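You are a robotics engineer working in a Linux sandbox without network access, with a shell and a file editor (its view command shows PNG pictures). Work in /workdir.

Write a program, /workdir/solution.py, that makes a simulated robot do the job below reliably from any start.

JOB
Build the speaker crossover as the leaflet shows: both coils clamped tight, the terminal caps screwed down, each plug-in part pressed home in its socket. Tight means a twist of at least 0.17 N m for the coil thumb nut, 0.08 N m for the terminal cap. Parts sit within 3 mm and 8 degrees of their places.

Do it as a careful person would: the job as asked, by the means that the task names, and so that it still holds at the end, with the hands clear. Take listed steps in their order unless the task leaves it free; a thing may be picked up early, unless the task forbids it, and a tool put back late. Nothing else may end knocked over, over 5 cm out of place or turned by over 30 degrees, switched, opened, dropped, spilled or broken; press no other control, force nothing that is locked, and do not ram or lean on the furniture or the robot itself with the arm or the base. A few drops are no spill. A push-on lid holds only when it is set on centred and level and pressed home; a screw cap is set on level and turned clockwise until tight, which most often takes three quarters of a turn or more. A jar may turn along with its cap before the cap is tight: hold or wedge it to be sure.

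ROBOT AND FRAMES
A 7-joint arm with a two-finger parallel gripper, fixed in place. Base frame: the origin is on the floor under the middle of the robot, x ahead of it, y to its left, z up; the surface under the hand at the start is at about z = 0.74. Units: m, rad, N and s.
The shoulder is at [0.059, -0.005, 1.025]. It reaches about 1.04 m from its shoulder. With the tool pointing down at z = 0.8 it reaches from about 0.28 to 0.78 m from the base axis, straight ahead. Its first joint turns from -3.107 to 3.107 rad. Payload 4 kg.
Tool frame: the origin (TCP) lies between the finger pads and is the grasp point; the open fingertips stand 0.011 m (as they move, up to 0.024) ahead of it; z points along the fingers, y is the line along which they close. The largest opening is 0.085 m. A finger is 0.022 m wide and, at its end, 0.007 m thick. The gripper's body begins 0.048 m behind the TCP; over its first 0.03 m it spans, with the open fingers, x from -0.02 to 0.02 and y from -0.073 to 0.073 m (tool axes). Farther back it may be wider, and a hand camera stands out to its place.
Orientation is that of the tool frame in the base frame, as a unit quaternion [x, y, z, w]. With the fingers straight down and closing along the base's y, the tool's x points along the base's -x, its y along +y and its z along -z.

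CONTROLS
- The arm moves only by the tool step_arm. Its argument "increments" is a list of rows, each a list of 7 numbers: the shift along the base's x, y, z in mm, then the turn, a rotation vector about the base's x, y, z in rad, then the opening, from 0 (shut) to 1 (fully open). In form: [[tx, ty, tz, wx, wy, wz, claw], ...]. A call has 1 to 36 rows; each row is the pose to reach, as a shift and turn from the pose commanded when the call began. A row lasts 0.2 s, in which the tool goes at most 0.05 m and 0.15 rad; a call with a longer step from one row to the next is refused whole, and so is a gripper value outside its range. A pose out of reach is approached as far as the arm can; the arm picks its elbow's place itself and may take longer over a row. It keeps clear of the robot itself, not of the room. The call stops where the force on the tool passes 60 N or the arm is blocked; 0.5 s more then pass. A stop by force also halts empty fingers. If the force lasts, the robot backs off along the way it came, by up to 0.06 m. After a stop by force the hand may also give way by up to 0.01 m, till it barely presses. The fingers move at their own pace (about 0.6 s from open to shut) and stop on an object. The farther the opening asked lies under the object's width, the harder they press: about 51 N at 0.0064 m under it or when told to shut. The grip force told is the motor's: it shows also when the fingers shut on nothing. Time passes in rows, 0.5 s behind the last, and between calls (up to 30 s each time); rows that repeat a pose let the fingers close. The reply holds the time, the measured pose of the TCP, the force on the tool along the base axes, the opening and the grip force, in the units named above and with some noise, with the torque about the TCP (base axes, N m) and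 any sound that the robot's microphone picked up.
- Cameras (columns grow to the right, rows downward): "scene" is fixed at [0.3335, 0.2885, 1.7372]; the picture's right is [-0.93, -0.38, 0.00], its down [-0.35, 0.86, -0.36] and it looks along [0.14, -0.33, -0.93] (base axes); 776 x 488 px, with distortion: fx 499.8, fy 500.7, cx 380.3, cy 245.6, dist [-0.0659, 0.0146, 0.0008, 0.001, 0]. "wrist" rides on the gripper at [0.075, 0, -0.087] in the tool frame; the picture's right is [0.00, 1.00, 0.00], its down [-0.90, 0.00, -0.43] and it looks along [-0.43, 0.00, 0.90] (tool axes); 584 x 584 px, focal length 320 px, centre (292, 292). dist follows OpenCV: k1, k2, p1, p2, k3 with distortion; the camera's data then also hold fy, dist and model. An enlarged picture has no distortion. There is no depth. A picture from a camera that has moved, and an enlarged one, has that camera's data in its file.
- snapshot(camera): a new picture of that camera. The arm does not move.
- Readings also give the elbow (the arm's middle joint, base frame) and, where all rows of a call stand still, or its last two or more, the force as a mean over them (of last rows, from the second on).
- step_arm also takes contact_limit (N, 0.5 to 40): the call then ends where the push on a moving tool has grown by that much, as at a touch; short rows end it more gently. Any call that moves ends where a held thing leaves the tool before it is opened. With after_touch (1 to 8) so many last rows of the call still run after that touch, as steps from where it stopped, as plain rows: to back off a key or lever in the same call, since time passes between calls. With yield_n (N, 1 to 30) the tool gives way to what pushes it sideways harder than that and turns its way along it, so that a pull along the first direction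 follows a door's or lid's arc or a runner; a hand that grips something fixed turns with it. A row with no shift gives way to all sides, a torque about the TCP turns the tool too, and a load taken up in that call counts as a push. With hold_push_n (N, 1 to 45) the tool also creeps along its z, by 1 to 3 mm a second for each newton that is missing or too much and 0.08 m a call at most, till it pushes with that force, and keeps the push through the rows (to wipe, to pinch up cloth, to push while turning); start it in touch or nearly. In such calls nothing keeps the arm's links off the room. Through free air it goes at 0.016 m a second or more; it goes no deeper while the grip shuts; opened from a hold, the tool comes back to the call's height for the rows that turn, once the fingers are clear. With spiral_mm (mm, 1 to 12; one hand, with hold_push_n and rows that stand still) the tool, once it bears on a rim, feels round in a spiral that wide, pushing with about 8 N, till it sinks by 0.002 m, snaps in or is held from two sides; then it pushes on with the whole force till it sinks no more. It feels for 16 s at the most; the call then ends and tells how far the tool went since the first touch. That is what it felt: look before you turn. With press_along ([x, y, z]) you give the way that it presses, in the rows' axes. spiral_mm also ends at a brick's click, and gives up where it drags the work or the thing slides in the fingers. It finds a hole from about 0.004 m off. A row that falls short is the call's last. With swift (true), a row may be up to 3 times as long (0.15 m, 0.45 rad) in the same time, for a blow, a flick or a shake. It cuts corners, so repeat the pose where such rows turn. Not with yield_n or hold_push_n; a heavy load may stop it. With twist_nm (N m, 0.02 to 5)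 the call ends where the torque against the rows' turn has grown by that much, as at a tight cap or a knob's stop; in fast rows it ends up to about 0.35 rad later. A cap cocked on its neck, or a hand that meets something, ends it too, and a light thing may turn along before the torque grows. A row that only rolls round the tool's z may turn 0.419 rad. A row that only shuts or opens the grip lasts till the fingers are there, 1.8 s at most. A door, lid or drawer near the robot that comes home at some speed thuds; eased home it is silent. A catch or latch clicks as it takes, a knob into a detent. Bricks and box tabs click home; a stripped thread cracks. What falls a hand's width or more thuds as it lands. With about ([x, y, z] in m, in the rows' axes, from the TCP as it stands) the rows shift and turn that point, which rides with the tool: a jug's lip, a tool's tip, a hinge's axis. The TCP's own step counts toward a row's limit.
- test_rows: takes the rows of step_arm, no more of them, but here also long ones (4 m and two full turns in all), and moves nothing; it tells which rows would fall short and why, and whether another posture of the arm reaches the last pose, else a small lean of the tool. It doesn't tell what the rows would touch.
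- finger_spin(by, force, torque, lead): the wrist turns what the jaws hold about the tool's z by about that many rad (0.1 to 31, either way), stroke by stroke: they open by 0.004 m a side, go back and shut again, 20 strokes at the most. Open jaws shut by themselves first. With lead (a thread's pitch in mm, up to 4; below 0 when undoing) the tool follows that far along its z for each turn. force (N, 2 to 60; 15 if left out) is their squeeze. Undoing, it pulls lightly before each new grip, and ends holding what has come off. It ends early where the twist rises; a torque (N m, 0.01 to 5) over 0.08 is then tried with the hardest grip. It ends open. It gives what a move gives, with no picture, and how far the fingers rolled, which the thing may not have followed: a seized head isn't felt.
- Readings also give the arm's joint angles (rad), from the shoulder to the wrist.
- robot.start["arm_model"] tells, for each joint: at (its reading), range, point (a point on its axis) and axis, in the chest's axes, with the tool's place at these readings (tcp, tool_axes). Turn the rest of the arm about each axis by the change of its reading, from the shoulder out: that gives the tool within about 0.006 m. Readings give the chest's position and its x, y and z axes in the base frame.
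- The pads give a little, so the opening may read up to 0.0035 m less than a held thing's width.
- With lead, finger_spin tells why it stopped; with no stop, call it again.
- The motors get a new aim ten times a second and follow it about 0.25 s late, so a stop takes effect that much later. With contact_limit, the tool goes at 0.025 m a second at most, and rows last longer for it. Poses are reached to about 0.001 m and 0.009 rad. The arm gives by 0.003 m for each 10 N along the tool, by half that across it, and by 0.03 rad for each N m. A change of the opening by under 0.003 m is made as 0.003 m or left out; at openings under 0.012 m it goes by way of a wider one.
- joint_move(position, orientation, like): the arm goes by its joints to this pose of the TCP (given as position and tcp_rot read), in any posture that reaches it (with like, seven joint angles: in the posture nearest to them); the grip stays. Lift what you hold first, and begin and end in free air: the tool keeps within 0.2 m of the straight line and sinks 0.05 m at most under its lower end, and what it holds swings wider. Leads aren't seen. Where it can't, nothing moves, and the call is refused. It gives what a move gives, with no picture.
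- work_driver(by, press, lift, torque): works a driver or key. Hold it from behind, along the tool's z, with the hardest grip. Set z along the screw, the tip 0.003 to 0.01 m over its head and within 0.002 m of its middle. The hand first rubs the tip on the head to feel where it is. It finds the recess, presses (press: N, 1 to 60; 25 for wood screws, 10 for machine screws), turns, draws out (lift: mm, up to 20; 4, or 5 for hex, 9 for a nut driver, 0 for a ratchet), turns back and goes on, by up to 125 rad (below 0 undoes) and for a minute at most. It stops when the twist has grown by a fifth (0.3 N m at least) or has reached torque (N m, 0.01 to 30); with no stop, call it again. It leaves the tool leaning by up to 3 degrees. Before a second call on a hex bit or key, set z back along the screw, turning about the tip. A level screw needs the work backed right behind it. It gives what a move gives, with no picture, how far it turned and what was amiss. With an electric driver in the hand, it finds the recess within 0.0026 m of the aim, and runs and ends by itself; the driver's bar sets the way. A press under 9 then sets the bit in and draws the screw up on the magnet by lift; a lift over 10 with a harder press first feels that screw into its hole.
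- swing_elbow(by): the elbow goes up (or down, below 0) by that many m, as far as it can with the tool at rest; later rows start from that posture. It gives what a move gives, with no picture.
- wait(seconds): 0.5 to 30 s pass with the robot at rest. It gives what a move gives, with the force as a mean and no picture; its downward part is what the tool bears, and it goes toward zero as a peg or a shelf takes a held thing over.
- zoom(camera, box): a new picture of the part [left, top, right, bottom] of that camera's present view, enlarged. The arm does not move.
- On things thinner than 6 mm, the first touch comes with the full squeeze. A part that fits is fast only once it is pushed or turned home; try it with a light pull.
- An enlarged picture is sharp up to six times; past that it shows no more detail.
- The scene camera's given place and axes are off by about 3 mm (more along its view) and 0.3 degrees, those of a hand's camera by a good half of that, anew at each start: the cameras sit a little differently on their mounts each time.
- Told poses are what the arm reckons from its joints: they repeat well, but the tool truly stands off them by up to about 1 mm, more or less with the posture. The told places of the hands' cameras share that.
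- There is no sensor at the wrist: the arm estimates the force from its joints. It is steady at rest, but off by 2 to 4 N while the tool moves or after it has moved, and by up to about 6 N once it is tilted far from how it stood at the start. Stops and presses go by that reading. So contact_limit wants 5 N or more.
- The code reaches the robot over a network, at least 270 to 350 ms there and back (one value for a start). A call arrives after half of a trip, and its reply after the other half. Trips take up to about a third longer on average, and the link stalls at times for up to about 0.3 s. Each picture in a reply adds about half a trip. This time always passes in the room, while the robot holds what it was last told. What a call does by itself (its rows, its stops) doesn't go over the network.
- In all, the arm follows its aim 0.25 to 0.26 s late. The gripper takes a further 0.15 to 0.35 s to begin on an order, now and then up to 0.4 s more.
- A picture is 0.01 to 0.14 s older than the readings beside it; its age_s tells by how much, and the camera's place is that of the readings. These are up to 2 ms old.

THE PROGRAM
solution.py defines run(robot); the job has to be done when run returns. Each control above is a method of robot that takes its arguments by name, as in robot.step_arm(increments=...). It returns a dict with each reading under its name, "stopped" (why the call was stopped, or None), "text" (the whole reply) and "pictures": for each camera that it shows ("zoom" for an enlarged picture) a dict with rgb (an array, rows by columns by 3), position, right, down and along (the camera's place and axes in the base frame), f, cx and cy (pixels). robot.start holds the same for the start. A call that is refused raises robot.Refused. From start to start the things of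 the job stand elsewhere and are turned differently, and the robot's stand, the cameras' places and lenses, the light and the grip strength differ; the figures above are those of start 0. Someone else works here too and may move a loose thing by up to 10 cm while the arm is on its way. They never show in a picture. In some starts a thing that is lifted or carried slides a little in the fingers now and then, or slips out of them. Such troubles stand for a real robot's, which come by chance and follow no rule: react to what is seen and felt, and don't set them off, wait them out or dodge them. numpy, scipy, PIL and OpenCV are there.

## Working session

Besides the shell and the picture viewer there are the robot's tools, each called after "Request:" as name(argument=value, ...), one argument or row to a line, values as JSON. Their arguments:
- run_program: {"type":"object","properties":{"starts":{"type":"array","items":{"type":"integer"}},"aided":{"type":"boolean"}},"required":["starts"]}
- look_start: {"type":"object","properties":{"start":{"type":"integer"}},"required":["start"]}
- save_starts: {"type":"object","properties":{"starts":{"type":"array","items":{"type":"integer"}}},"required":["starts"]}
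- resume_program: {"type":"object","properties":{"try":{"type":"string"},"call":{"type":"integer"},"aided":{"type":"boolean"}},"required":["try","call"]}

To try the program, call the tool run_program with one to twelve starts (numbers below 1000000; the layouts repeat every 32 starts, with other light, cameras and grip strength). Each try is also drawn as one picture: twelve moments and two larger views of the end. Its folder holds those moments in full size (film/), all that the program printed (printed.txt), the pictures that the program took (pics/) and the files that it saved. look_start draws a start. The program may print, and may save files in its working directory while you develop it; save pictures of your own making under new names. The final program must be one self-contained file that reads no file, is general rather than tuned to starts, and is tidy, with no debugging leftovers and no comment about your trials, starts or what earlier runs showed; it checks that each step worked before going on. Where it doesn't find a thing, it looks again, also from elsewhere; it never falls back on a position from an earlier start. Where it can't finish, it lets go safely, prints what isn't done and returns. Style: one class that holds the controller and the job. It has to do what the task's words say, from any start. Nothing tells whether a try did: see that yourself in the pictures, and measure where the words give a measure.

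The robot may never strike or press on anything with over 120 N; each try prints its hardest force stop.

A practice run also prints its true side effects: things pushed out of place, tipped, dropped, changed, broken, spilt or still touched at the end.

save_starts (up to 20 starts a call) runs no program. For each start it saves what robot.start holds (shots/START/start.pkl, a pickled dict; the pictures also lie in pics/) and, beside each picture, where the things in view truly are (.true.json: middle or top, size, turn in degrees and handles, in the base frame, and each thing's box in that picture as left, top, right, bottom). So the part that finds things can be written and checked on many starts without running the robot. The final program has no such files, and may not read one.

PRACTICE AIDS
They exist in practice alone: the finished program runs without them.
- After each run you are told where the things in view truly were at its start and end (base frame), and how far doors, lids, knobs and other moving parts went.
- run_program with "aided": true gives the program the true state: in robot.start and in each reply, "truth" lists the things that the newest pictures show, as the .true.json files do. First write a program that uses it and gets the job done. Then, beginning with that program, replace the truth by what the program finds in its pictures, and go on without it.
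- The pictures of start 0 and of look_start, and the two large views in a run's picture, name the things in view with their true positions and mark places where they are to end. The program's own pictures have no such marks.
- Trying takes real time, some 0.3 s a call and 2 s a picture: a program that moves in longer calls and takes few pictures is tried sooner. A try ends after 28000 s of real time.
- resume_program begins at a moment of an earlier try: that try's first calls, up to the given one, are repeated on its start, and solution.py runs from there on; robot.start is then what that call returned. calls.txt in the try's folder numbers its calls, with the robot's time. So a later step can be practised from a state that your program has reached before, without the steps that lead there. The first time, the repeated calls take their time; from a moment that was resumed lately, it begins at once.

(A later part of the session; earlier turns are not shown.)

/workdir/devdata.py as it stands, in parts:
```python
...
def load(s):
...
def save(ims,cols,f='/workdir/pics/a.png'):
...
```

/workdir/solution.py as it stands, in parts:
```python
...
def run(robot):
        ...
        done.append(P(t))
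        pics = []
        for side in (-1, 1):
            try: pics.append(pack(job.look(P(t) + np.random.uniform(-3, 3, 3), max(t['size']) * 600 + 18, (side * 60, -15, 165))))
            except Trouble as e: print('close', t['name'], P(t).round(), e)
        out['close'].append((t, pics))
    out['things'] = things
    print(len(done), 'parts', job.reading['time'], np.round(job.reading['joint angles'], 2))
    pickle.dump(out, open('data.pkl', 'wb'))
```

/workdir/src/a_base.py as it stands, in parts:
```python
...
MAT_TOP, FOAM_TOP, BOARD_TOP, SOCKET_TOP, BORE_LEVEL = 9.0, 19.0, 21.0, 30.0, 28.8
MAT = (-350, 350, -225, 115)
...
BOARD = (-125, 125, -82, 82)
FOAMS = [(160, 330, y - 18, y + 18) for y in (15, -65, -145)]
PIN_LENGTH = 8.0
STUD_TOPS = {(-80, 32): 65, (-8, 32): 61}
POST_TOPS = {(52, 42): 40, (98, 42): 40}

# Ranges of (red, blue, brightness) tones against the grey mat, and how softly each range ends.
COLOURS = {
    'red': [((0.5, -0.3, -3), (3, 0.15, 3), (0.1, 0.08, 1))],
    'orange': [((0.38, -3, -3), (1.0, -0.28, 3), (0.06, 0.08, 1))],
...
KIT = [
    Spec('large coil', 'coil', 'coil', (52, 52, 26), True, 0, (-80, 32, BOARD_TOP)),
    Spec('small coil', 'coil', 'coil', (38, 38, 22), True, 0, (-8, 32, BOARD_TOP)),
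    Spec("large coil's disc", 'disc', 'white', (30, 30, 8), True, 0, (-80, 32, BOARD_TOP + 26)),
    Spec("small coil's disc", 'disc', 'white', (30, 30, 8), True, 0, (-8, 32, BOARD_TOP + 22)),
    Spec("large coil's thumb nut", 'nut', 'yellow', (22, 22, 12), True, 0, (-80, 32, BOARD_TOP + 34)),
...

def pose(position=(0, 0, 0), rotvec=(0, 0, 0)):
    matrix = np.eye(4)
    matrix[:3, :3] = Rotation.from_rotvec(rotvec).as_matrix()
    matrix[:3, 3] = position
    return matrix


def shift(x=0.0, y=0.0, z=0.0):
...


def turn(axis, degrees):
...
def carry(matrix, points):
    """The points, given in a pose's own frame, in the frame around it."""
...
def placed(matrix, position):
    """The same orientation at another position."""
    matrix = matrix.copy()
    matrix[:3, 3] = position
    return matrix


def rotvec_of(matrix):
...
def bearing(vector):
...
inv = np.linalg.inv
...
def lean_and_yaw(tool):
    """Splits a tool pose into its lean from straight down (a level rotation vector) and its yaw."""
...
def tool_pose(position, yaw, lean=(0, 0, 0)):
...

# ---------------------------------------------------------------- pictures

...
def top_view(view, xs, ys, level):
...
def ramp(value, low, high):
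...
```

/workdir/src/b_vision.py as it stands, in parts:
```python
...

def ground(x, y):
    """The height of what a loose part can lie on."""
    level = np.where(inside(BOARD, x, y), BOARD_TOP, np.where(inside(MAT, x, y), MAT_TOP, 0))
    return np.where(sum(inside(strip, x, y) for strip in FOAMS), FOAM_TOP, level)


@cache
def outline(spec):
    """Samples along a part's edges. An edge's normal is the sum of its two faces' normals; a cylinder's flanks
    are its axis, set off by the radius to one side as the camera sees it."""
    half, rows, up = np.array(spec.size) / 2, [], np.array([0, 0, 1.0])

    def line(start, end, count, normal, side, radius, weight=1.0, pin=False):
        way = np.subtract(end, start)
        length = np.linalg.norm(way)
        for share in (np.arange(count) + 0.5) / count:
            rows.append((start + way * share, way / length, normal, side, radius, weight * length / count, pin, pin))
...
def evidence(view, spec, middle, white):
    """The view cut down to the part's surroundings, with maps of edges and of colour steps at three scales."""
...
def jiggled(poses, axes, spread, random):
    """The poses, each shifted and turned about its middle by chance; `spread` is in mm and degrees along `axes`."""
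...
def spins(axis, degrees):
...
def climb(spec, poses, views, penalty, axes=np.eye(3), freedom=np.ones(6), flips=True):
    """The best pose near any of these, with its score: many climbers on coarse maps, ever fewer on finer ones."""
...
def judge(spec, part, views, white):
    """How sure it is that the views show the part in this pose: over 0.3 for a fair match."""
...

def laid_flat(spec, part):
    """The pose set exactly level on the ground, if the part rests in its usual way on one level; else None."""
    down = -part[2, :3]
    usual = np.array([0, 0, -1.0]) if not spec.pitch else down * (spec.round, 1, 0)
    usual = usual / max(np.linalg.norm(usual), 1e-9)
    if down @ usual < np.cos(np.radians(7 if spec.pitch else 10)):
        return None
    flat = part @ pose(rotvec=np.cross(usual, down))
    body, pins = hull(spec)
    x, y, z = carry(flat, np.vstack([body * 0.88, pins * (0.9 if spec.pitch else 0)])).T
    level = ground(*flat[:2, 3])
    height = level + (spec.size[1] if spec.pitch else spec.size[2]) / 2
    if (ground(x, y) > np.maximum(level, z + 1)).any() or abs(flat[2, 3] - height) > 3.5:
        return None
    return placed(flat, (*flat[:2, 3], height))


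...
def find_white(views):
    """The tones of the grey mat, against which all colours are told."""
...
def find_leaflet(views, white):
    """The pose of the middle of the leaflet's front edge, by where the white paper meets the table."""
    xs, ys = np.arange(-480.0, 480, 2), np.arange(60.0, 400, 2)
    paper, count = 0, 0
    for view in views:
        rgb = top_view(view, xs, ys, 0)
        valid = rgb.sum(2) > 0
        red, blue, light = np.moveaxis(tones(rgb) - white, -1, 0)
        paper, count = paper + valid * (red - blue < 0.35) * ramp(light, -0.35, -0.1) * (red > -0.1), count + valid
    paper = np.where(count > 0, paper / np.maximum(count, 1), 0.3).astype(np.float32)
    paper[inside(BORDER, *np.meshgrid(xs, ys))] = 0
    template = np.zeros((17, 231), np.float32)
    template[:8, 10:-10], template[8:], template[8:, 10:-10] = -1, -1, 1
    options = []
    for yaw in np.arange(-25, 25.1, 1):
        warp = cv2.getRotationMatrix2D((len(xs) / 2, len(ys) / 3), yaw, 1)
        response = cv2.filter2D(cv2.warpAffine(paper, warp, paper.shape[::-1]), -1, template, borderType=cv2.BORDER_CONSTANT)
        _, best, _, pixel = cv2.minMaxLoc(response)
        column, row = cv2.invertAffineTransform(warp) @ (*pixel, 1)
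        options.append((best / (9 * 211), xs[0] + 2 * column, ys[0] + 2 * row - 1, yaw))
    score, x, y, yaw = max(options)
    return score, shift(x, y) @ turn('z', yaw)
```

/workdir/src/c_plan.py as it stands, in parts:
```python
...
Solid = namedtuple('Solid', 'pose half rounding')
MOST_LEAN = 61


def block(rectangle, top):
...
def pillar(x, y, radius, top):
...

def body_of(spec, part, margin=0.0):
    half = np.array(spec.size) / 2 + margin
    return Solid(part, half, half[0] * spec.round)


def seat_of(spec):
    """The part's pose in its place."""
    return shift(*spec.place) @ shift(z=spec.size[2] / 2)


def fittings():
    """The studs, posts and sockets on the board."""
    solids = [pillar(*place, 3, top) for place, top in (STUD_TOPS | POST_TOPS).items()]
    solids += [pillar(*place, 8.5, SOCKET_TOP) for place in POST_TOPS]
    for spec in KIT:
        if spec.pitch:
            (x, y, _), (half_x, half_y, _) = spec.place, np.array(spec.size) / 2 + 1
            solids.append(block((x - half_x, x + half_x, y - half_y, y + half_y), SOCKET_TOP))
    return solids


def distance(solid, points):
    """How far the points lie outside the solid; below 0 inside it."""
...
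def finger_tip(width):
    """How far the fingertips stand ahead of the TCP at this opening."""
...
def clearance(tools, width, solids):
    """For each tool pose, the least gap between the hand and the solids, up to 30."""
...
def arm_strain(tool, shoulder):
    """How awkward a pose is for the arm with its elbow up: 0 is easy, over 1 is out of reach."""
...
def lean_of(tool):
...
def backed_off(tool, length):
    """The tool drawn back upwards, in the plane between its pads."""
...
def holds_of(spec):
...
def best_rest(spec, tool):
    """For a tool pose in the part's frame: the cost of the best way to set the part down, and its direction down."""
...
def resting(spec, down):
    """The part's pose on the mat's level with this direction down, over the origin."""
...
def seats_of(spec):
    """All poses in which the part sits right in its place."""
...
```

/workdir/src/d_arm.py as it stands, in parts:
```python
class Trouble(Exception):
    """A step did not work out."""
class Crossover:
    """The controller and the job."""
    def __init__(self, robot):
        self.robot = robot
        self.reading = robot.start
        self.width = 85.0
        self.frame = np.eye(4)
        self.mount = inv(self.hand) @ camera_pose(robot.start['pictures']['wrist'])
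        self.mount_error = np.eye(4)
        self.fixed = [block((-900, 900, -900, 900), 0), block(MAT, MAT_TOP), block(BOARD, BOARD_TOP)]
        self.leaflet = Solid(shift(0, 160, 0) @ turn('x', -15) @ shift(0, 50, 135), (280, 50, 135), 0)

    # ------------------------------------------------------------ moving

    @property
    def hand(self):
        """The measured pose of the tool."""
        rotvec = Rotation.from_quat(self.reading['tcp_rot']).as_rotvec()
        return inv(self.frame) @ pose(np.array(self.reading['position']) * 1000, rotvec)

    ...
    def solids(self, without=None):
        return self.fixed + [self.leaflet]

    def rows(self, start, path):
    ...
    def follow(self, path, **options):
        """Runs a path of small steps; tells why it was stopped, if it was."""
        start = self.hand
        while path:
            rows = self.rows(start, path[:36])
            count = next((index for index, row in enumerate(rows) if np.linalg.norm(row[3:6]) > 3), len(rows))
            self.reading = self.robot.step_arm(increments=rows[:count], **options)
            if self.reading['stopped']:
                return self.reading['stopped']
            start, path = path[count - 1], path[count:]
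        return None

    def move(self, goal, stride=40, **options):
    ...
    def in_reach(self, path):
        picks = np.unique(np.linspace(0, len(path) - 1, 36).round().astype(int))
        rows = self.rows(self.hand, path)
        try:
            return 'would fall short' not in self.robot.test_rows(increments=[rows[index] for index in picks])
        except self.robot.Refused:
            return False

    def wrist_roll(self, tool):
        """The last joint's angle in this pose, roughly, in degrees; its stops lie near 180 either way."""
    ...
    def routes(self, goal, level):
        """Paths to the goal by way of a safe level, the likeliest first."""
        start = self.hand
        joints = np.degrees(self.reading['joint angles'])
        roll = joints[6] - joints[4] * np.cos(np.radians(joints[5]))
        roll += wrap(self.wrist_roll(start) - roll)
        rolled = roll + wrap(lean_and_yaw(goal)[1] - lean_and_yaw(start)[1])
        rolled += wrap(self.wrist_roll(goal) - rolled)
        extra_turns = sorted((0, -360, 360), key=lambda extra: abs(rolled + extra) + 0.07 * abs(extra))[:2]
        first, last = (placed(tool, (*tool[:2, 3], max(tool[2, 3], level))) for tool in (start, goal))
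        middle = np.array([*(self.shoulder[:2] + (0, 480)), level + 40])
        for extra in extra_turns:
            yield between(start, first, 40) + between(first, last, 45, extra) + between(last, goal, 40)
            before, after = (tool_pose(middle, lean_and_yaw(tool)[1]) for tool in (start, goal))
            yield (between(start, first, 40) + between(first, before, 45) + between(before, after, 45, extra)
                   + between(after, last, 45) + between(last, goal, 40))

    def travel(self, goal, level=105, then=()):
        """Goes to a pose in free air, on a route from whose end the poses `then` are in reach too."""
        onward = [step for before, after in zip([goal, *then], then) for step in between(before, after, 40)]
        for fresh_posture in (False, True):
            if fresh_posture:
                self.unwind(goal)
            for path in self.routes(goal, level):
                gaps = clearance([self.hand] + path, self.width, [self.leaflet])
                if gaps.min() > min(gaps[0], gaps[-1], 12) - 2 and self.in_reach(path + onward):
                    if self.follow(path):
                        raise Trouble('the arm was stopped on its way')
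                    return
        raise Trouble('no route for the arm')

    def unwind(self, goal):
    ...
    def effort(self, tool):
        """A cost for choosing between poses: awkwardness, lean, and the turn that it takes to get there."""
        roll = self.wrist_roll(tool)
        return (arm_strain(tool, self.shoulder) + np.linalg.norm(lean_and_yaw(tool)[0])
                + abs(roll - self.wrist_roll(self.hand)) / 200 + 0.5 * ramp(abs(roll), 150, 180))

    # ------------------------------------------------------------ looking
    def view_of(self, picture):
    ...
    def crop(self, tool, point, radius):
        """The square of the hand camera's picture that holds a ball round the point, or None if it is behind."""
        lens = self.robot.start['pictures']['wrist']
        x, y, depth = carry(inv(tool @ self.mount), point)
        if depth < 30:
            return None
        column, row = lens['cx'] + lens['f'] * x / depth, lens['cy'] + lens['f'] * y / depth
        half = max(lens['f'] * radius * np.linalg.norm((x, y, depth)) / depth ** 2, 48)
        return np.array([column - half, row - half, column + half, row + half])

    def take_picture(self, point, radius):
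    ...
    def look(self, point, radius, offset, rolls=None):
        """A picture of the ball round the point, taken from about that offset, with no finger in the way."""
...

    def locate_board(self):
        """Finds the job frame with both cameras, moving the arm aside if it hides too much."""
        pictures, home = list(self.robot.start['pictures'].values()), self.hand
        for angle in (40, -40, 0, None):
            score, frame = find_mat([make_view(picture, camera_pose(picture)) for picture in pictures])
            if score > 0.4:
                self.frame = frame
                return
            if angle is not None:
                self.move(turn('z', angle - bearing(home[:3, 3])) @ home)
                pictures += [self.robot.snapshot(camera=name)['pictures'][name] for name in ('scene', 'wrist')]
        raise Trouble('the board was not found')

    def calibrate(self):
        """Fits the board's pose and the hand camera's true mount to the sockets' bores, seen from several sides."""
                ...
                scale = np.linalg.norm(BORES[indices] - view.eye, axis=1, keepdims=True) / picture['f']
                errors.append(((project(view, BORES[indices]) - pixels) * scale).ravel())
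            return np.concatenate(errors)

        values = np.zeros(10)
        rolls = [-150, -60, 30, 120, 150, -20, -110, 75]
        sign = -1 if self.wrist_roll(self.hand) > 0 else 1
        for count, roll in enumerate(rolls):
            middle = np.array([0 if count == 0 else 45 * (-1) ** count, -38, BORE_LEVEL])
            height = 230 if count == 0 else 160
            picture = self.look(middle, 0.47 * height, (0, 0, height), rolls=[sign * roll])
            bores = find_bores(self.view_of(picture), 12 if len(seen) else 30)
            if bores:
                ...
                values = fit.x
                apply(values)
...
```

```bash
cd /workdir && python - <<'E'
b=open('src/b_vision.py').read()
old=b[b.index("def ground("):b.index("@cache\ndef outline")]
b=b.replace(old,'''@cache
def relief():
    """The heights of the mat, the foam and the board with its fittings, on a grid of 1 mm."""
    grid = np.dstack(np.mgrid[-400:401, -300:301, 0:1])
    tops = [(solid, solid.pose[2, 3] + solid.half[2]) for solid in fixtures()]
    return np.max([top * (distance(solid, grid + (0, 0, top - 1)) < 0) for solid, top in tops], 0)


def ground(x, y):
    """The height of what a loose part can lie on."""
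    return relief()[np.clip(x + 400.5, 0, 800).astype(int), np.clip(y + 300.5, 0, 600).astype(int)]


''')
open('src/b_vision.py','w').write(b)
c=open('src/c_plan.py').read()
c=c.replace('''def fittings():
    """The studs, posts and sockets on the board."""
    solids = [pillar(*place, 3, top) for place, top in (STUD_TOPS | POST_TOPS).items()]
''','''@cache
def fixtures():
    """The table, the mat, the foam strips and the board with its studs, posts and sockets."""
    solids = [block((-900, 900, -900, 900), 0), block(MAT, MAT_TOP), block(BOARD, BOARD_TOP)]
    solids += [block(strip, FOAM_TOP) for strip in FOAMS]
    solids += [pillar(*place, 3, top) for place, top in (STUD_TOPS | POST_TOPS).items()]
''')
c=c.replace('''def seat_of(spec):''','''def pins_of(spec, part):
    return Solid(part @ shift(z=-(spec.size[2] + PIN_LENGTH) / 2), (spec.pitch / 2 + 1, 1, PIN_LENGTH / 2), 0)


def seat_of(spec):''')
c=c.replace("MOST_LEAN = 61\n","MOST_LEAN = 61\n")
open('src/c_plan.py','w').write(c)
d=open('src/d_arm.py').read()
d=d.replace('''        self.fixed = [block((-900, 900, -900, 900), 0), block(MAT, MAT_TOP), block(BOARD, BOARD_TOP)]
        self.leaflet = Solid(shift(0, 160, 0) @ turn('x', -15) @ shift(0, 50, 135), (280, 50, 135), 0)
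''','''        self.leaflet = Solid(shift(0, 160, 0) @ turn('x', -15) @ shift(0, 50, 135), (280, 50, 135), 0)
        self.white = None
        self.loose = {}  # the poses of the parts that lie about, by spec
        self.mounted = []
        self.held = None  # the pose of the held part in the tool frame
        self.surveys = 0
        self.doubted = []  # (colour, point) where a closer look showed no such part
        self.barred = []  # tool poses that did not work out
''')
d=d.replace('''        return self.fixed + [self.leaflet]
''','''        """All that the hand has to keep clear of."""
        loose = [(spec, part) for spec, part in self.loose.items() if spec != without]
        return (fixtures() + SURROUNDINGS + [self.leaflet] + [body_of(spec, part, 1.5) for spec, part in loose]
                + [pins_of(spec, part) for spec, part in loose if spec.pitch]
                + [body_of(spec, seat_of(spec)) for spec in self.mounted if spec != without])
''')
d=d.replace('''                    return
        raise Trouble('no route for the arm')''','''                    return
        self.barred.append(goal)
        raise Trouble('no route for the arm')''')
d=d.replace("def travel(self, goal, level=105, then=()):","def travel(self, goal, then=()):")
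d=d.replace("        for fresh_posture in (False, True):","        level = 105 if self.held is None else 135\n        for fresh_posture in (False, True):")
d=d.replace('''        """A cost for choosing between poses: awkwardness, lean, and the turn that it takes to get there."""
        roll = self.wrist_roll(tool)
        return (arm_strain(tool, self.shoulder) + np.linalg.norm(lean_and_yaw(tool)[0])
                + abs(roll - self.wrist_roll(self.hand)) / 200 + 0.5 * ramp(abs(roll), 150, 180))
''','''        """A cost for choosing between poses: awkwardness, lean, the turn that it takes to get there, past failures."""
        strain, roll = arm_strain(tool, self.shoulder), self.wrist_roll(tool)
        if strain > 0.9:
            return np.inf
        failures = sum(np.linalg.norm((tool - other)[:3, 3]) < 60 and np.linalg.norm((tool - other)[:3, :3]) < 0.45
                       for other in self.barred)
        return (strain + np.radians(lean_of(tool)) + abs(roll - self.wrist_roll(self.hand)) / 200
                + 0.5 * ramp(abs(roll), 150, 180) + 2 * failures)

    def easiest(self, tools, width, room, without=None, costs=0):
        """The index of the easiest of these poses among those that leave the hand so much room."""
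        costs = np.array([self.effort(tool) for tool in tools]) + costs
        order = np.argsort(costs)[:np.isfinite(costs).sum()]
        for first in range(0, len(order), 40):
            some = order[first:first + 40]
            roomy = clearance(np.array(tools)[some], width, self.solids(without)) > room
            if roomy.any():
                return some[roomy.argmax()]
        raise Trouble('no room for the hand')

    def set_fingers(self, width):
        self.width = float(np.clip(width, 0, 85))
        self.follow([self.hand])

    def feel_way(self, goal, force=10):
        """Goes slowly towards the goal, until something is touched."""
        return self.move(goal, stride=4, contact_limit=force)

    def back_off(self, length):
        self.move(backed_off(self.hand, length), stride=15)
''')
old=d[d.index("        options = []\n        for back in"):d.index("    def locate_board")]
d=d.replace(old,'''        tools, costs = [], []
        for back in (0, -40, 40, 80, 120, 170, 220):
            for lean in np.radians([0, 12, 24, 36, -12]):
                for yaw in yaws:
                    tool = tool_pose((0, 0, 0), yaw, lean * np.cross(outward, (0, 0, 1)))
                    tool[:3, 3] = point + offset - back * outward - carry(tool, self.mount[:3, 3])
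                    box = self.crop(tool, point, radius)
                    if box is not None:
                        tools.append(tool)
                        costs.append(abs(back) / 50 + max(-box[:2].min(), box[2] - 584, box[3] - 345, 0) / 15)
        self.width = 85.0
        self.travel(tools[self.easiest(tools, self.width, 12, costs=costs)])
        return self.take_picture(point, radius)

''')
d=re.sub(r".*#DEV\n","",d) if (re:=__import__('re')) else d
d=d.replace("45 * (-1) ** count","60 * (-1) ** count")
open('src/d_arm.py','w').write(d)
c=open('src/c_plan.py').read()
c=c.replace('''def body_of(''','''# The cloth to the left of the mat; the leads and the amplifier to its right.
SURROUNDINGS = [block((-900, -420, -300, 400), 45), block((410, 900, -300, 400), 12), block((395, 900, 235, 700), 150)]


def body_of(''')
open('src/c_plan.py','w').write(c)
E
cat > src/e_job.py <<'E'

    # ------------------------------------------------------------ finding the parts

    def survey(self):
        """Looks the whole table over for the parts that are not yet mounted, each time from other places."""
        aside = np.array([(0, 0), (45, 35), (-45, -25), (40, -35), (-40, 40)][self.surveys % 5])
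        self.surveys += 1
        views = []
        for row, y in enumerate((-180, -20, 140)):
            for x in (-300, -100, 100, 300)[::(-1) ** row]:
                with suppress(Trouble):
                    views.append(self.view_of(self.look((*((x, y) + aside), 10), 140, (0, -20, 310))))
        if len(views) < 6:
            raise Trouble('the table cannot be looked over')
        if self.white is None:
            self.white = find_white(views)
            score, edge = find_leaflet(views, self.white)
            if score > 0.4:
                self.leaflet = Solid(edge @ turn('x', -33) @ shift(0, 47, 150), (215, 50, 153), 0)
        taken = fixtures() + [body_of(spec, seat_of(spec), 3) for spec in self.mounted]

        def trust(spec, point):
            if distance(self.leaflet, point) < 0 or point[2] > 25 and min(distance(solid, point) for solid in taken) < 3:
                return 0
            doubts = sum(colour == spec.colour and np.linalg.norm(point - other) < 15 for colour, other in self.doubted)
            return 0.5 ** (doubts + (abs(point[0]) > 390))

        self.loose = find_parts(views, [spec for spec in KIT if spec not in self.mounted], self.white, trust)

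    def inspect(self, spec):
        """Looks closely at a loose part from two sides, from its ends if it lies, and gives its pose."""
        middle, axis = self.loose[spec][:3, 3], self.loose[spec][:3, 2]
        side = carry(turn('z', bearing(axis) if abs(axis[2]) < 0.8 else 0), (60, 0, 0))
        views = [self.view_of(self.look(middle, 0.6 * max(spec.size) + 18, sign * side + (0, -15, 165))) for sign in (1, -1)]
        part = fit_loose(spec, middle, views, self.white)
        if min(judge(spec, part, [view], self.white) for view in views) < 0.2:
            self.doubted.append((spec.colour, middle))
            del self.loose[spec]
            raise Trouble('it is not where it was seen')
        self.loose[spec] = part
        return part

    # ------------------------------------------------------------ taking and setting down

    def choose_grip(self, spec, part):
        """The best grip on a loose part: (tool pose, opening, width held, whether it can be mounted from it).
        Other grips serve to set the part down in a better way."""
        solids, flat = self.solids(without=spec), laid_flat(spec, part) is not None
        options = []
        for holds in holds_of(spec):
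            sample_hold = holds.tools[holds.costs.argmin()]
            tool = part @ sample_hold
            if lean_of(tool) > MOST_LEAN or abs(tool[2, 1]) > 0.6:
                continue
            cost = self.effort(tool) + 2 * abs(tool[2, 1])
            rest_cost, down = best_rest(spec, sample_hold)
            options.append((cost + rest_cost + 4, holds, resting(spec, down), False))
            if flat and holds.width == spec.size[0] and holds.pitch in ((-30, -35, -40) if spec.pitch else (0,)):
                seats = seats_of(spec)[::1 if spec.pitch else 3]
                options += [(cost + self.effort(seat @ sample_hold), holds, seat, True) for seat in seats]

        def tightness(tools, widths, around):
            gaps = np.min([clearance(tools, width, around) for width in widths], 0)
            return np.where(gaps < 1, np.inf, 0.5 * ramp(-gaps, -3.5, -1))

        best_cost, best = 50, None
        for cost, holds, end, direct in sorted(options, key=lambda option: option[0]):
            if cost > best_cost:
                break
            around = solids if direct else [block((-900, 900, -900, 900), MAT_TOP)]
            costs = cost + holds.costs + tightness(end @ holds.tools, (holds.width, holds.width + RELEASE), around)
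            hopeful = np.flatnonzero(costs < best_cost)
            for play, extra in ((14, 0), (6, 0.4)) if len(hopeful) else ():
                tools = part @ holds.tools[hopeful]
                totals = costs[hopeful] + extra + tightness(tools, (holds.width, holds.width + play), solids)
                if totals.min() < best_cost:
                    best_cost, best = totals.min(), (tools[totals.argmin()], holds.width + play, holds.width, direct)
        if best is None:
            raise Trouble('the fingers cannot get at it')
        return best

    def pick(self, spec):
        """Takes the part up; tells whether it can be mounted as it is held."""
        part = self.inspect(spec)
        tool, self.width, width, direct = self.choose_grip(spec, part)
        self.travel(backed_off(tool, 32), then=[tool])
        self.feel_way(tool)
        if np.linalg.norm((self.hand - tool)[:3, 3]) > 2.5:
            self.barred.append(tool)
            raise Trouble('the fingers met something')
        hand = self.hand
        self.set_fingers(width - SQUEEZE)
        if not -3 < self.reading['width'] * 1000 - width < 2.5:
            self.barred.append(tool)
            self.set_fingers(width + 12)
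            raise Trouble('the fingers missed it')
        self.held = inv(hand) @ part
        self.held[1, 3] = 0
        del self.loose[spec]
        self.back_off(35)
        self.check_grip()
        return direct

    def is_holding(self):
        return self.held is not None and self.reading['width'] * 1000 > self.width + 2

    def check_grip(self):
        if not self.is_holding():
            raise Trouble('it slipped out of the fingers')

    def look_at_held(self, spec):
        """Sees how the part sits in the fingers now."""
        self.check_grip()
        expected = self.hand @ self.held
        view = self.view_of(self.take_picture(expected[:3, 3], 0.6 * max(spec.size) + 16))
        self.held = inv(self.hand) @ fit_held(spec, expected, self.hand, view, self.white)

    def release(self, play):
        self.set_fingers(self.reading['width'] * 1000 + play)
        self.held = None

    def set_down(self, spec):
        """Lays the held part on a free spot of the mat, turned so that it is easy to take for mounting."""
        rest = resting(spec, best_rest(spec, inv(self.held))[1])
        solids = self.solids()
        spots = np.mgrid[-290:291:36, -180:81:26, 0:1].reshape(3, -1).T
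        room = np.min([distance(solid, spots + (0, 0, MAT_TOP + 5)) for solid in solids[2:]], 0) - max(spec.size) / 2
        parts, costs = [], []
        for spot, gap in zip(spots[room > 18], room[room > 18]):
            for part in shift(*spot) @ spins('z', range(0, 360, 30)) @ rest:
                cost = np.linalg.norm(spot[:2] - self.hand[:2, 3]) / 600 + ramp(-gap, -45, -18)
                if abs(part[2, 2]) < 0.5:
                    again = tool_pose(part[:3, 3] + (0, 0, 14), bearing(part[:3, 2]), np.cross((0, 0, 0.96), part[:3, 2]))
                    cost += min(self.effort(again), 9) + 5 * (clearance([again], 45, solids[2:])[0] < 8)
                parts.append(part)
                costs.append(cost)
        tools = [part @ inv(self.held) for part in parts]
        index = self.easiest([shift(z=5) @ tool for tool in tools], self.width + 20, 0, costs=costs)
        self.travel(shift(z=25) @ tools[index], then=[tools[index]])
        self.check_grip()
        self.feel_way(shift(z=-3) @ tools[index], 7)
        self.release(12)
        self.loose[spec] = parts[index]
        self.back_off(35)

    # ------------------------------------------------------------ mounting

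    def mount(self, spec):
        """Threads the held part onto its stud or post, or its pins into their socket, and keeps hold of it."""
        place = spec.place[:2]
        entry = PIN_LENGTH if spec.pitch else (STUD_TOPS | POST_TOPS)[place] - spec.place[2]
        width, seats = self.width + SQUEEZE + RELEASE, seats_of(spec)
        seat = seats[self.easiest(seats @ inv(self.held), width, 0.5, without=spec)]

        def aim(height):
            return shift(z=height) @ seat @ inv(self.held)

        def height_left():
            return (self.hand @ self.held - seat)[2, 3]

        self.travel(aim(entry + 14), then=[aim(0)])
        for _ in range(3):
            self.look_at_held(spec)
            if clearance([aim(0)], width, self.solids())[0] < -0.5 or lean_of(aim(0)) > (50 if spec.pitch else 6):
                raise Trouble('it has slid in the fingers')
            self.move(aim(entry + 4), stride=8)
            self.feel_way(aim(-1.5), 8)
            self.check_grip()
            if spec.pitch or height_left() > entry - 2.5:
                self.follow([self.hand] * 5, hold_push_n=25 if spec.pitch else 10, spiral_mm=4, press_along=[0, 0, -1])
                self.feel_way(shift(z=-2) @ self.hand, 6)
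                self.check_grip()
            if height_left() < (2.5 if spec.kind in ('coil', 'disc') else entry - 2.2):
                self.mounted.append(spec)
                return
            self.move(shift(z=entry + 10 - height_left()) @ self.hand, stride=8)
        raise Trouble('it does not go on')

    def feel_top(self, spec):
        """Touches the part in its place with the shut fingers; tells how far it stands higher than it should."""
        beside = 16 if spec.place[:2] in STUD_TOPS else 0
        top = np.add(spec.place, (0, 0, spec.size[2] + finger_tip(0)))
        tools = [tool_pose(top, yaw) @ shift(x=beside) for yaw in range(0, 360, 30)]
        tool = tools[self.easiest([shift(z=-2) @ tool for tool in tools], 0, 1, without=spec if not beside else None)
                     if not beside else self.easiest([shift(z=2) @ tool for tool in tools], 0, 0.5)]
        self.width = 0.0
        self.travel(shift(z=18) @ tool, then=[tool])
        self.feel_way(shift(z=-5) @ tool, 7)
        return (self.hand - tool)[2, 3]

    def screw_down(self, spec):
        """Turns the nut or cap between the fingers until it is tight; tells whether it got so."""
        self.held = None
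        for _ in range(6):
            self.reading = self.robot.finger_spin(by=20, force=20, torque=TORQUES[spec.kind], lead=1)
            self.width = self.reading['width'] * 1000
            if 'torque asked for' in (self.reading['stopped'] or ''):
                return True
        return False

    def fasten(self, spec):
        """Screws or presses the mounted part home, and feels that it sits at its height."""
        done = spec.kind not in TORQUES
        if self.held is not None:
            if done:
                self.release(RELEASE)
            else:
                done = self.screw_down(spec)
            self.back_off(45)
        for force in (40, 45, None):
            proud = self.feel_top(spec)
            if done and abs(proud) < 1.5:
                self.back_off(20)
                return
            if not -1.5 < proud < (6.5 if spec.pitch else 12) or force is None:
                break
            if spec.pitch:
                self.follow([self.hand] * 10, hold_push_n=force)
            self.back_off(25)
            if spec.kind in TORQUES:
                self.width = spec.size[0] + 10.0
                height = spec.size[2] + proud - 8.5 + finger_tip(spec.size[0])
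                tool = placed(self.hand, np.add(spec.place, (0, 0, height)))
                self.move(shift(z=20) @ tool, stride=8)
                self.feel_way(tool)
                done = self.screw_down(spec)
                self.back_off(25)
        self.mounted.remove(spec)
        if proud > -1.5:
            self.loose[spec] = shift(z=proud) @ seat_of(spec)
        raise Trouble(f'it stands {proud:.1f} mm off its height')

    # ------------------------------------------------------------ the job

    def bring(self, spec):
        """Fetches the part and mounts it; one that lies awkwardly is first set down in a better way."""
        if spec not in self.loose:
            self.survey()
        if spec not in self.loose:
            raise Trouble('it was not found')
        for _ in range(4):
            if self.pick(spec):
                return self.mount(spec)
            self.set_down(spec)
        raise Trouble('it cannot be turned the right way')

    def free_hand(self, spec):
        """After trouble: gets the hand clear and empty."""
        self.back_off(max(100 - self.hand[2, 3], 5))
        if self.is_holding():
            self.look_at_held(spec)
            self.set_down(spec)
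        self.held = None

    def install(self, spec):
        for attempt in range(10):
            try:
                if attempt:
                    self.free_hand(spec)
                if spec not in self.mounted:
                    self.bring(spec)
                self.fasten(spec)
                return True
            except Trouble as trouble:
                print(f'{spec.name}: {trouble}')
        return False

    def build(self):
        left = list(KIT)
        try:
            self.locate_board()
            self.calibrate()
            while left and self.install(left[0]):
                left.pop(0)
            if left:
                self.free_hand(left[0])
        except (Trouble, self.robot.Refused) as trouble:
            print(trouble)
        self.width = 85.0
        self.back_off(max(200 - self.hand[2, 3], 5))
        print('Not done: ' + ', '.join(spec.name for spec in left) if left else 'The crossover is built.')


def run(robot):
    Crossover(robot).build()
E
python - <<'E'
a=open('/workdir/src/a_base.py').read()
a=a.replace("POST_TOPS = {(52, 42): 40, (98, 42): 40}\n","POST_TOPS = {(52, 42): 40, (98, 42): 40}\nTORQUES = {'nut': 0.25, 'cap': 0.14}\nSQUEEZE = 6.5  # how far under a part's width the fingers are told to shut\nRELEASE = 4.0  # how far over it they open between mounted parts\n")
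open('/workdir/src/a_base.py','w').write(a)
b=open('/workdir/src/b_vision.py').read()
b=b.replace('''def laid_flat(''','''def fit_held(spec, expected, hand, view, white):
    """The pose of a part between the pads, where it may have slid and tipped from the expected one."""
    random, freedom = np.random.default_rng(0), np.array([1, 0.2, 1, 0.1, 1, 0.1])
    poses = np.repeat(expected[None], 1500, 0)
    poses[1:] = jiggled(poses[1:], hand[:3, :3], freedom * (5, 2, 5, 5, 12, 5), random)

    def penalty(some):
        slid = np.linalg.norm(some[:, :3, 3] - expected[:3, 3], axis=1)
        tipped = np.degrees(np.linalg.norm(some[:, :3, 2] - expected[:3, 2], axis=1))
        return 0.06 * (2 - np.exp(-(slid / 2) ** 2) - np.exp(-(tipped / 3) ** 2))

    maps = [evidence(view, spec, expected[:3, 3], white)]
    return climb(spec, poses, maps, penalty, hand[:3, :3], freedom, flips=False)[1]


def laid_flat(''')
open('/workdir/src/b_vision.py','w').write(b)
E
cat > dev_wrap.py <<'E'


# ================= DEV ONLY
import pickle, time as _time
ONLY = None
#ONLY#
_log = open('log.txt', 'w'); _data = []; _job = [None]
def log(*a):
    j = _job[0]; print(f"{j.reading['time']:6.1f}" if j else '', *a, file=_log); _log.flush()
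def _f(v, n=1): return '[' + ' '.join(f'{x:.{n}f}' for x in np.ravel(v)) + ']'
def _T(T): return f'{_f(T[:3,3])} z{_f(T[:3,2],2)} x{_f(T[:3,0],2)}'
def _pack(v): return (cv2.imencode('.jpg', v.rgb, [cv2.IMWRITE_JPEG_QUALITY, 97])[1], v.matrix, v.eye)
def _truth(j, r, spec, near):
    best = min(((np.linalg.norm(carry(inv(j.frame), np.array(t['centre']) * 1000) - near), i, t) for i, t in enumerate(r.get('truth', [])) if 'size' in t and max(t['size']) < .06), default=None)
    return None if best is None else dict(best[2], P=carry(inv(j.frame), np.array(best[2]['centre']) * 1000))
class _Proxy:
    def __init__(s, robot): s.r = robot; s.start = robot.start; s.Refused = robot.Refused; s.n = 0; s.last = {}
    def __getattr__(s, name):
        def call(**k):
            s.n += 1
            try: r = getattr(s.r, name)(**k)
            except s.Refused as e:
                log('   REFUSED', name, str(e)[:200]); raise
            j = _job[0]
            if name in ('zoom', 'snapshot'): s.last = r
            elif name == 'test_rows':
                if 'would fall short' in r: log('   short', r['text'][:160].replace('\n', ' '))
            else:
                j.reading = r; o = {a: b for a, b in k.items() if a not in ('increments', 'position', 'orientation', 'like')}
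                if o or r['stopped'] or r.get('heard') or name != 'step_arm' or len(k.get('increments', [])) == 1:
                    extra = {a: b for a, b in r.items() if a not in ('time', 'position', 'tcp_rot', 'wrist_force', 'wrist_torque', 'width', 'gripper_force', 'joint angles', 'elbow', 'chest position', 'chest axes', 'stopped', 'text', 'pictures', 'truth', 'mean force')}
                    log(f'   #{s.n}', name[:6], *o.values(), _f(j.hand[:3, 3]), 'F' + _f(r['wrist_force'], 0), f"w{r['width']*1000:.1f} g{r['gripper_force']:.0f}", (r['stopped'] or '')[:110], extra or '')
            return r
        return call
def _wrap(name, after=None):
    f = getattr(Crossover, name)
    def g(self, *a, **k):
        log(f'#{self.robot.n}', name, a[0].name if a and isinstance(a[0], Spec) else '') if after is None else None
        r = f(self, *a, **k)
        if after: after(self, r, *a)
        return r
    setattr(Crossover, name, g)
for _n in ('survey', 'install', 'mount', 'set_down', 'free_hand', 'unwind'): _wrap(_n)
_wrap('choose_grip', lambda j, r, spec, part: log('  grip', _T(r[0]), f'lean{lean_of(r[0]):.0f} open{r[1]-r[2]} direct={r[3]} strain{arm_strain(r[0], j.shoulder):.1f}'))
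_wrap('feel_top', lambda j, r, spec: log(f'  proud {r:.2f}'))
_fl, _fh, _fp = fit_loose, fit_held, find_parts
_insurvey = [0]
def find_parts(views, wanted, white, trust):
    _insurvey[0] = 1; r = _fp(views, wanted, white, trust); _insurvey[0] = 0
    log('  found', {s.name[-10:]: _f(p[:2, 3], 0) for s, p in r.items()}, 'missing', [s.name for s in wanted if s not in r])
    _data.append(dict(kind='survey', views=[_pack(v) for v in views], white=white, parts={s.name: p for s, p in r.items()}, n=_job[0].robot.n))
    return r
def fit_loose(spec, middle, views, white):
    T = _fl(spec, middle, views, white)
    if not _insurvey[0]:
        j = _job[0]; c = carry(T, (0, 0, -4 * bool(spec.pitch))); t = _truth(j, j.robot.last, spec, c)
        log('  seen', _T(T), _f([judge(spec, T, [v], white) for v in views], 2), 'flat' if laid_flat(spec, T) is not None else '', f"err{_f(c - t['P'])} tilt{t['tilt']}" if t else '')
        _data.append(dict(kind='loose', spec=spec.name, views=[_pack(v) for v in views], white=white, T=T, middle=middle, truth=t, n=j.robot.n))
    return T
def fit_held(spec, expected, hand, view, white):
    T = _fh(spec, expected, hand, view, white); j = _job[0]; c = carry(T, (0, 0, -4 * bool(spec.pitch))); t = _truth(j, j.robot.last, spec, c)
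    log('  held d', _f((T - expected)[:3, 3]), 'rot', _f(np.degrees(rotvec_of(T @ inv(expected)))), f'sc{judge(spec, T, [view], white):.2f}/{judge(spec, expected, [view], white):.2f}', f"err{_f(c - t['P'])} tilt{t['tilt']}/{np.degrees(np.arccos(min(1,T[2,2]))):.0f}" if t else '')
    _data.append(dict(kind='held', spec=spec.name, views=[_pack(view)], white=white, T=T, expected=expected, hand=hand, truth=t, n=j.robot.n))
    return T
_print = print
def print(*a, **k):
    if 'file' not in k: log('!!', *a)
    _print(*a, **k)
def run(robot):
    job = _job[0] = Crossover(_Proxy(robot))
    if ONLY is not None:
        inst = job.install
        job.install = lambda spec: inst(spec) if KIT.index(spec) in ONLY else True
    try: job.build()
    finally:
        pickle.dump(dict(data=_data, frame=job.frame, err=job.mount_error), open('data.pkl', 'wb'))
E
cat > mk.sh <<'E'
#!/bin/bash
# mk.sh [dev [python list of KIT indices]]
cd /workdir; cat src/a_base.py src/b_vision.py src/c_plan.py src/d_arm.py src/e_job.py > solution.py
if [ "$1" = dev ]; then sed "s/^#ONLY#/ONLY = ${2:-None}/" dev_wrap.py >> solution.py; fi
python -m py_compile solution.py && wc -l solution.py
E
chmod +x mk.sh; ./mk.sh
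cat > /tmp/t17.py <<'E'
import sys,pickle,time,numpy as np
from multiprocessing import Pool
from types import SimpleNamespace
sys.path.insert(0,'/workdir')
exec(open('/workdir/solution.py').read())
Ls=pickle.load(open('/tmp/layouts.pkl','rb'))
def one(s):
    st=pickle.load(open(f'/workdir/shots/{s}/start.pkl','rb'));L=Ls[s]
    j=Crossover(SimpleNamespace(start=st));j.frame=L['frame'];j.leaflet=Solid(L['L'] @ turn('x', -33) @ shift(0, 47, 150), (215, 50, 153), 0)
    j.loose={sp:L['parts'][sp.name] for sp in KIT};o=[];tm=0
    for sp in KIT:
        t0=time.time()
        try:
            tool,op,w,direct=j.choose_grip(sp,j.loose[sp]);G=inv(j.loose[sp])@tool
            o.append(f"{'D' if direct else 'r'}{lean_of(tool):.0f}{'n' if op-w<10 else ''}")
        except Trouble as e: o.append('FAIL:'+sp.name)
        tm=max(tm,time.time()-t0)
        del j.loose[sp];j.mounted.append(sp)
    return s,round(tm,1),' '.join(o)
if __name__=='__main__':
    for r in Pool(2).map(one,sorted(Ls)): print(*r)
E
time OMP_NUM_THREADS=1 python /tmp/t17.py
```

```text
1338 solution.py
0 1.1 D0 r3 D0 D0 D0 D0 D0 D0 r0n r0 r4 r0 D60 r5n D57n
3 1.5 r15 r32 D0 D0 D0 D0 D0 D0 r45 FAIL:grey resistor D55 r0 D50 D50 r15
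4 1.1 D0 D0 D0 D0 D0 r20 D0 D0 r0 D60 r0 r0 r0 r3n r7
7 1.1 D0 r3 FAIL:large coil's disc D0 r15 D0 D0 D0 D60 r0 D60 FAIL:fuse D60 r2 D50n
8 1.3 D0 r20 r10 D0 D0 D0 D0 r57 D50 D60 D60 r0 D50 D50 r0
9 3.6 r30 r10 D0 D0 D0 FAIL:small coil's thumb nut D0 D0 D50 D50n r0 r16 r0 r20n D50
11 3.5 r11 D0 FAIL:large coil's disc FAIL:small coil's disc r8 D0 r49 r23n D60 r0 D60 FAIL:fuse D60 r5 FAIL:bass capacitor
13 1.6 D0 D0 FAIL:large coil's disc D0 D0 D0 r2 D0 D60 D55 FAIL:relay r0 r14 D55 D60
15 5.6 r12 D0 D0 D0 D0 D0 D0 D0 r0 D60 r0 r0 D55 FAIL:midrange capacitor D50
18 4.4 r28 r3 D0 D0 D0 D0 r60 D0 D60 FAIL:grey resistor r0 FAIL:fuse D50 r1n r23n
21 1.5 D0 D0 D0 D0 D0 D0 D0 D0 r0n FAIL:grey resistor r27 D60n r0 r16n D60
real	0m51.623s
user	1m30.607s
sys	0m1.328s
```

```bash
cd /workdir && ./mk.sh dev "[0,6,8,13]"
```

```text
1414 solution.py
```

Request:
run_program(
  starts=[0,4],
  aided=true,
)

```text
start 0: the program crashed; ended at 105 s after 59 calls; force stops 0; side effects: cross bass is still touched; picture: runs/017_start0/film.png
truly, at the start (base frame, m): large copper coil middle [0.635, 0.247, 0.762], turned 157.0 degrees; coil clamp disc middle [0.572, 0.323, 0.753], turned 9.0 degrees; small copper coil middle [0.701, 0.129, 0.757], turned 11.0 degrees; coil clamp disc middle [0.365, 0.123, 0.753], turned -20.0 degrees; coil thumb nut middle [0.422, 0.158, 0.755], turned 3.0 degrees; coil thumb nut middle [0.432, 0.276, 0.755], turned 4.0 degrees; terminal cap middle [0.395, -0.113, 0.758], turned -135.0 degrees; terminal cap middle [0.543, 0.217, 0.758], turned 73.0 degrees; bass capacitor middle [0.703, -0.096, 0.753], turned -16.0 degrees; midrange capacitor middle [0.66, -0.217, 0.749], turned 9.0 degrees; film capacitor middle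 [0.604, -0.188, 0.756], turned -99.0 degrees; cement resistor middle [0.389, -0.367, 0.745], turned -118.0 degrees; cement resistor middle [0.316, -0.161, 0.754], turned 3.0 degrees; speaker relay middle [0.338, -0.28, 0.758], turned -121.0 degrees; speaker fuse middle [0.483, -0.324, 0.754], turned 65.0 degrees; grey job board middle [0.5, 0.0, 0.749], turned -98.0 degrees
truly, at the end (base frame, m): large copper coil middle [0.635, 0.246, 0.797], turned 157.0 degrees; coil clamp disc middle [0.572, 0.323, 0.753], turned 9.0 degrees; small copper coil middle [0.701, 0.129, 0.757], turned 11.0 degrees; coil clamp disc middle [0.365, 0.123, 0.753], turned -20.0 degrees; coil thumb nut middle [0.422, 0.158, 0.755], turned 3.0 degrees; coil thumb nut middle [0.432, 0.276, 0.755], turned 4.0 degrees; terminal cap middle [0.395, -0.113, 0.758], turned -135.0 degrees; terminal cap middle [0.543, 0.217, 0.758], turned 73.0 degrees; bass capacitor middle [0.703, -0.096, 0.753], turned -16.0 degrees; midrange capacitor middle [0.66, -0.217, 0.749], turned 9.0 degrees; cement resistor middle [0.389, -0.367, 0.745], turned -118.0 degrees; speaker relay middle [0.338, -0.28, 0.758], turned -121.0 degrees; speaker fuse middle [0.483, -0.324, 0.754], turned 65.0 degrees; crossover board middle [0.555, -0.008, 0.777], turned -98.0 degrees; polishing cloth middle [0.66, 0.522, 0.754], its own corners [[0.64, 0.641, 0.741], [0.67, 0.553, 0.741], [0.775, 0.407, 0.741], [0.581, 0.485, 0.741]], 35% lying open; grey job board middle [0.5, 0.0, 0.749], turned -98.0 degrees
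Traceback (most recent call last):
  File "solution.py", line 1412, in run
    try: job.build()
         ~~~~~~~~~^^
  File "solution.py", line 1326, in build
    while left and self.install(left[0]):
                   ~~~~~~~~~~~~^^^^^^^^^
  File "solution.py", line 1411, in <lambda>
    job.install = lambda spec: inst(spec) if KIT.index(spec) in ONLY else True
                               ~~~~^^^^^^
  File "solution.py", line 1377, in g
    r = f(self, *a, **k)
  File "solution.py", line 1314, in install
    self.bring(spec)
    ~~~~~~~~~~^^^^^^
  File "solution.py", line 1296, in bring
    return self.mount(spec)
           ~~~~~~~~~~^^^^^^
TypeError: 'numpy.ndarray' object is not callable

start 4: the program crashed; ended at 106 s after 59 calls; force stops 0; side effects: cross bass is still touched; picture: runs/017_start4/film.png
truly, at the start (base frame, m): large copper coil middle [0.526, 0.368, 0.762], turned -52.0 degrees; coil clamp disc middle [0.433, 0.409, 0.753], turned 104.0 degrees; small copper coil middle [0.614, 0.379, 0.76], turned -44.0 degrees; coil clamp disc middle [0.346, 0.324, 0.753], turned -96.0 degrees; coil thumb nut middle [0.374, 0.224, 0.755], turned -13.0 degrees; coil thumb nut middle [0.599, 0.522, 0.755], turned -84.0 degrees; terminal cap middle [0.511, -0.047, 0.758], turned 37.0 degrees; terminal cap middle [0.4, 0.442, 0.758], turned -173.0 degrees; bass capacitor middle [0.704, 0.167, 0.76], turned -25.0 degrees; midrange capacitor middle [0.723, 0.138, 0.749], turned 24.0 degrees; film capacitor middle [0.692, 0.021, 0.756], turned 128.0 degrees; cement resistor middle [0.404, -0.046, 0.754], turned 134.0 degrees; cement resistor middle [0.714, -0.114, 0.754], turned -65.0 degrees; speaker relay middle [0.52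, -0.117, 0.755], turned 56.0 degrees; speaker fuse middle [0.409, 0.004, 0.754], turned -159.0 degrees; grey job board middle [0.523, 0.178, 0.749], turned -81.0 degrees
truly, at the end (base frame, m): large copper coil middle [0.526, 0.368, 0.797], turned -52.0 degrees; coil clamp disc middle [0.433, 0.409, 0.753], turned 104.0 degrees; small copper coil middle [0.614, 0.379, 0.76], turned -44.0 degrees; coil clamp disc middle [0.346, 0.324, 0.753], turned -96.0 degrees; coil thumb nut middle [0.374, 0.224, 0.755], turned -13.0 degrees; terminal cap middle [0.511, -0.047, 0.758], turned 37.0 degrees; terminal cap middle [0.4, 0.443, 0.758], turned -173.0 degrees; bass capacitor middle [0.703, 0.168, 0.76], turned -17.0 degrees; midrange capacitor middle [0.723, 0.138, 0.749], turned 24.0 degrees; film capacitor middle [0.692, 0.021, 0.756], turned 128.0 degrees; cement resistor middle [0.404, -0.046, 0.754], turned 134.0 degrees; cement resistor middle [0.714, -0.114, 0.754], turned -65.0 degrees; speaker relay middle [0.52, -0.117, 0.755], turned 56.0 degrees; speaker fuse middle [0.409, 0.004, 0.754], turned -159.0 degrees; crossover board middle [0.577, 0.187, 0.777], turned -81.0 degrees; grey job board middle [0.523, 0.178, 0.749], turned -81.0 degrees
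Traceback (most recent call last):
  File "solution.py", line 1412, in run
    try: job.build()
         ~~~~~~~~~^^
  File "solution.py", line 1326, in build
    while left and self.install(left[0]):
                   ~~~~~~~~~~~~^^^^^^^^^
  File "solution.py", line 1411, in <lambda>
    job.install = lambda spec: inst(spec) if KIT.index(spec) in ONLY else True
                               ~~~~^^^^^^
  File "solution.py", line 1377, in g
    r = f(self, *a, **k)
  File "solution.py", line 1314, in install
    self.bring(spec)
    ~~~~~~~~~~^^^^^^
  File "solution.py", line 1296, in bring
    return self.mount(spec)
           ~~~~~~~~~~^^^^^^
TypeError: 'numpy.ndarray' object is not callable
```

```bash
cd /workdir && sed -i 's/self\.mount_error/self.camera_error/g; s/self\.mount = /self.camera = /; s/tool @ self\.mount)/tool @ self.camera)/; s/self\.mount\[:3, 3\]/self.camera[:3, 3]/' src/d_arm.py && sed -i 's/job.mount_error/job.camera_error/' dev_wrap.py && grep -n "self.mount\b" src/*.py; ./mk.sh
cat > /tmp/t18.py <<'E'
import sys;sys.path.insert(0,'/workdir')
from devdata import *
Ls=pickle.load(open('/tmp/layouts.pkl','rb'))
ims=[]
for s,k in [(3,9),(7,2),(7,11),(9,5),(11,2),(11,3),(11,11),(11,14),(13,2),(13,10),(15,13),(18,9),(18,11),(21,9)]:
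    d=load(s);T=Ls[s]['parts'][KIT[k].name]
    t,vs=min(d['close'],key=lambda c:np.linalg.norm(c[0]['P']-T[:3,3]))
    xs=np.arange(-45,45,.4)
    im=top_view(vs[0],T[0,3]+xs,T[1,3]-xs,T[2,3]).astype('u1').copy()
    cv2.putText(im,f"{s} {T[:3,3].round().astype(int).tolist()} t{t['tilt']}",(2,12),0,.42,(255,255,0),1,cv2.LINE_AA);ims.append(im)
save(ims,7)
E
OMP_NUM_THREADS=1 python /tmp/t18.py; ./mk.sh dev "[0,6,8,13]"
```

```text
src/e_job.py:243:                return self.mount(spec)
1338 solution.py
1414 solution.py
```

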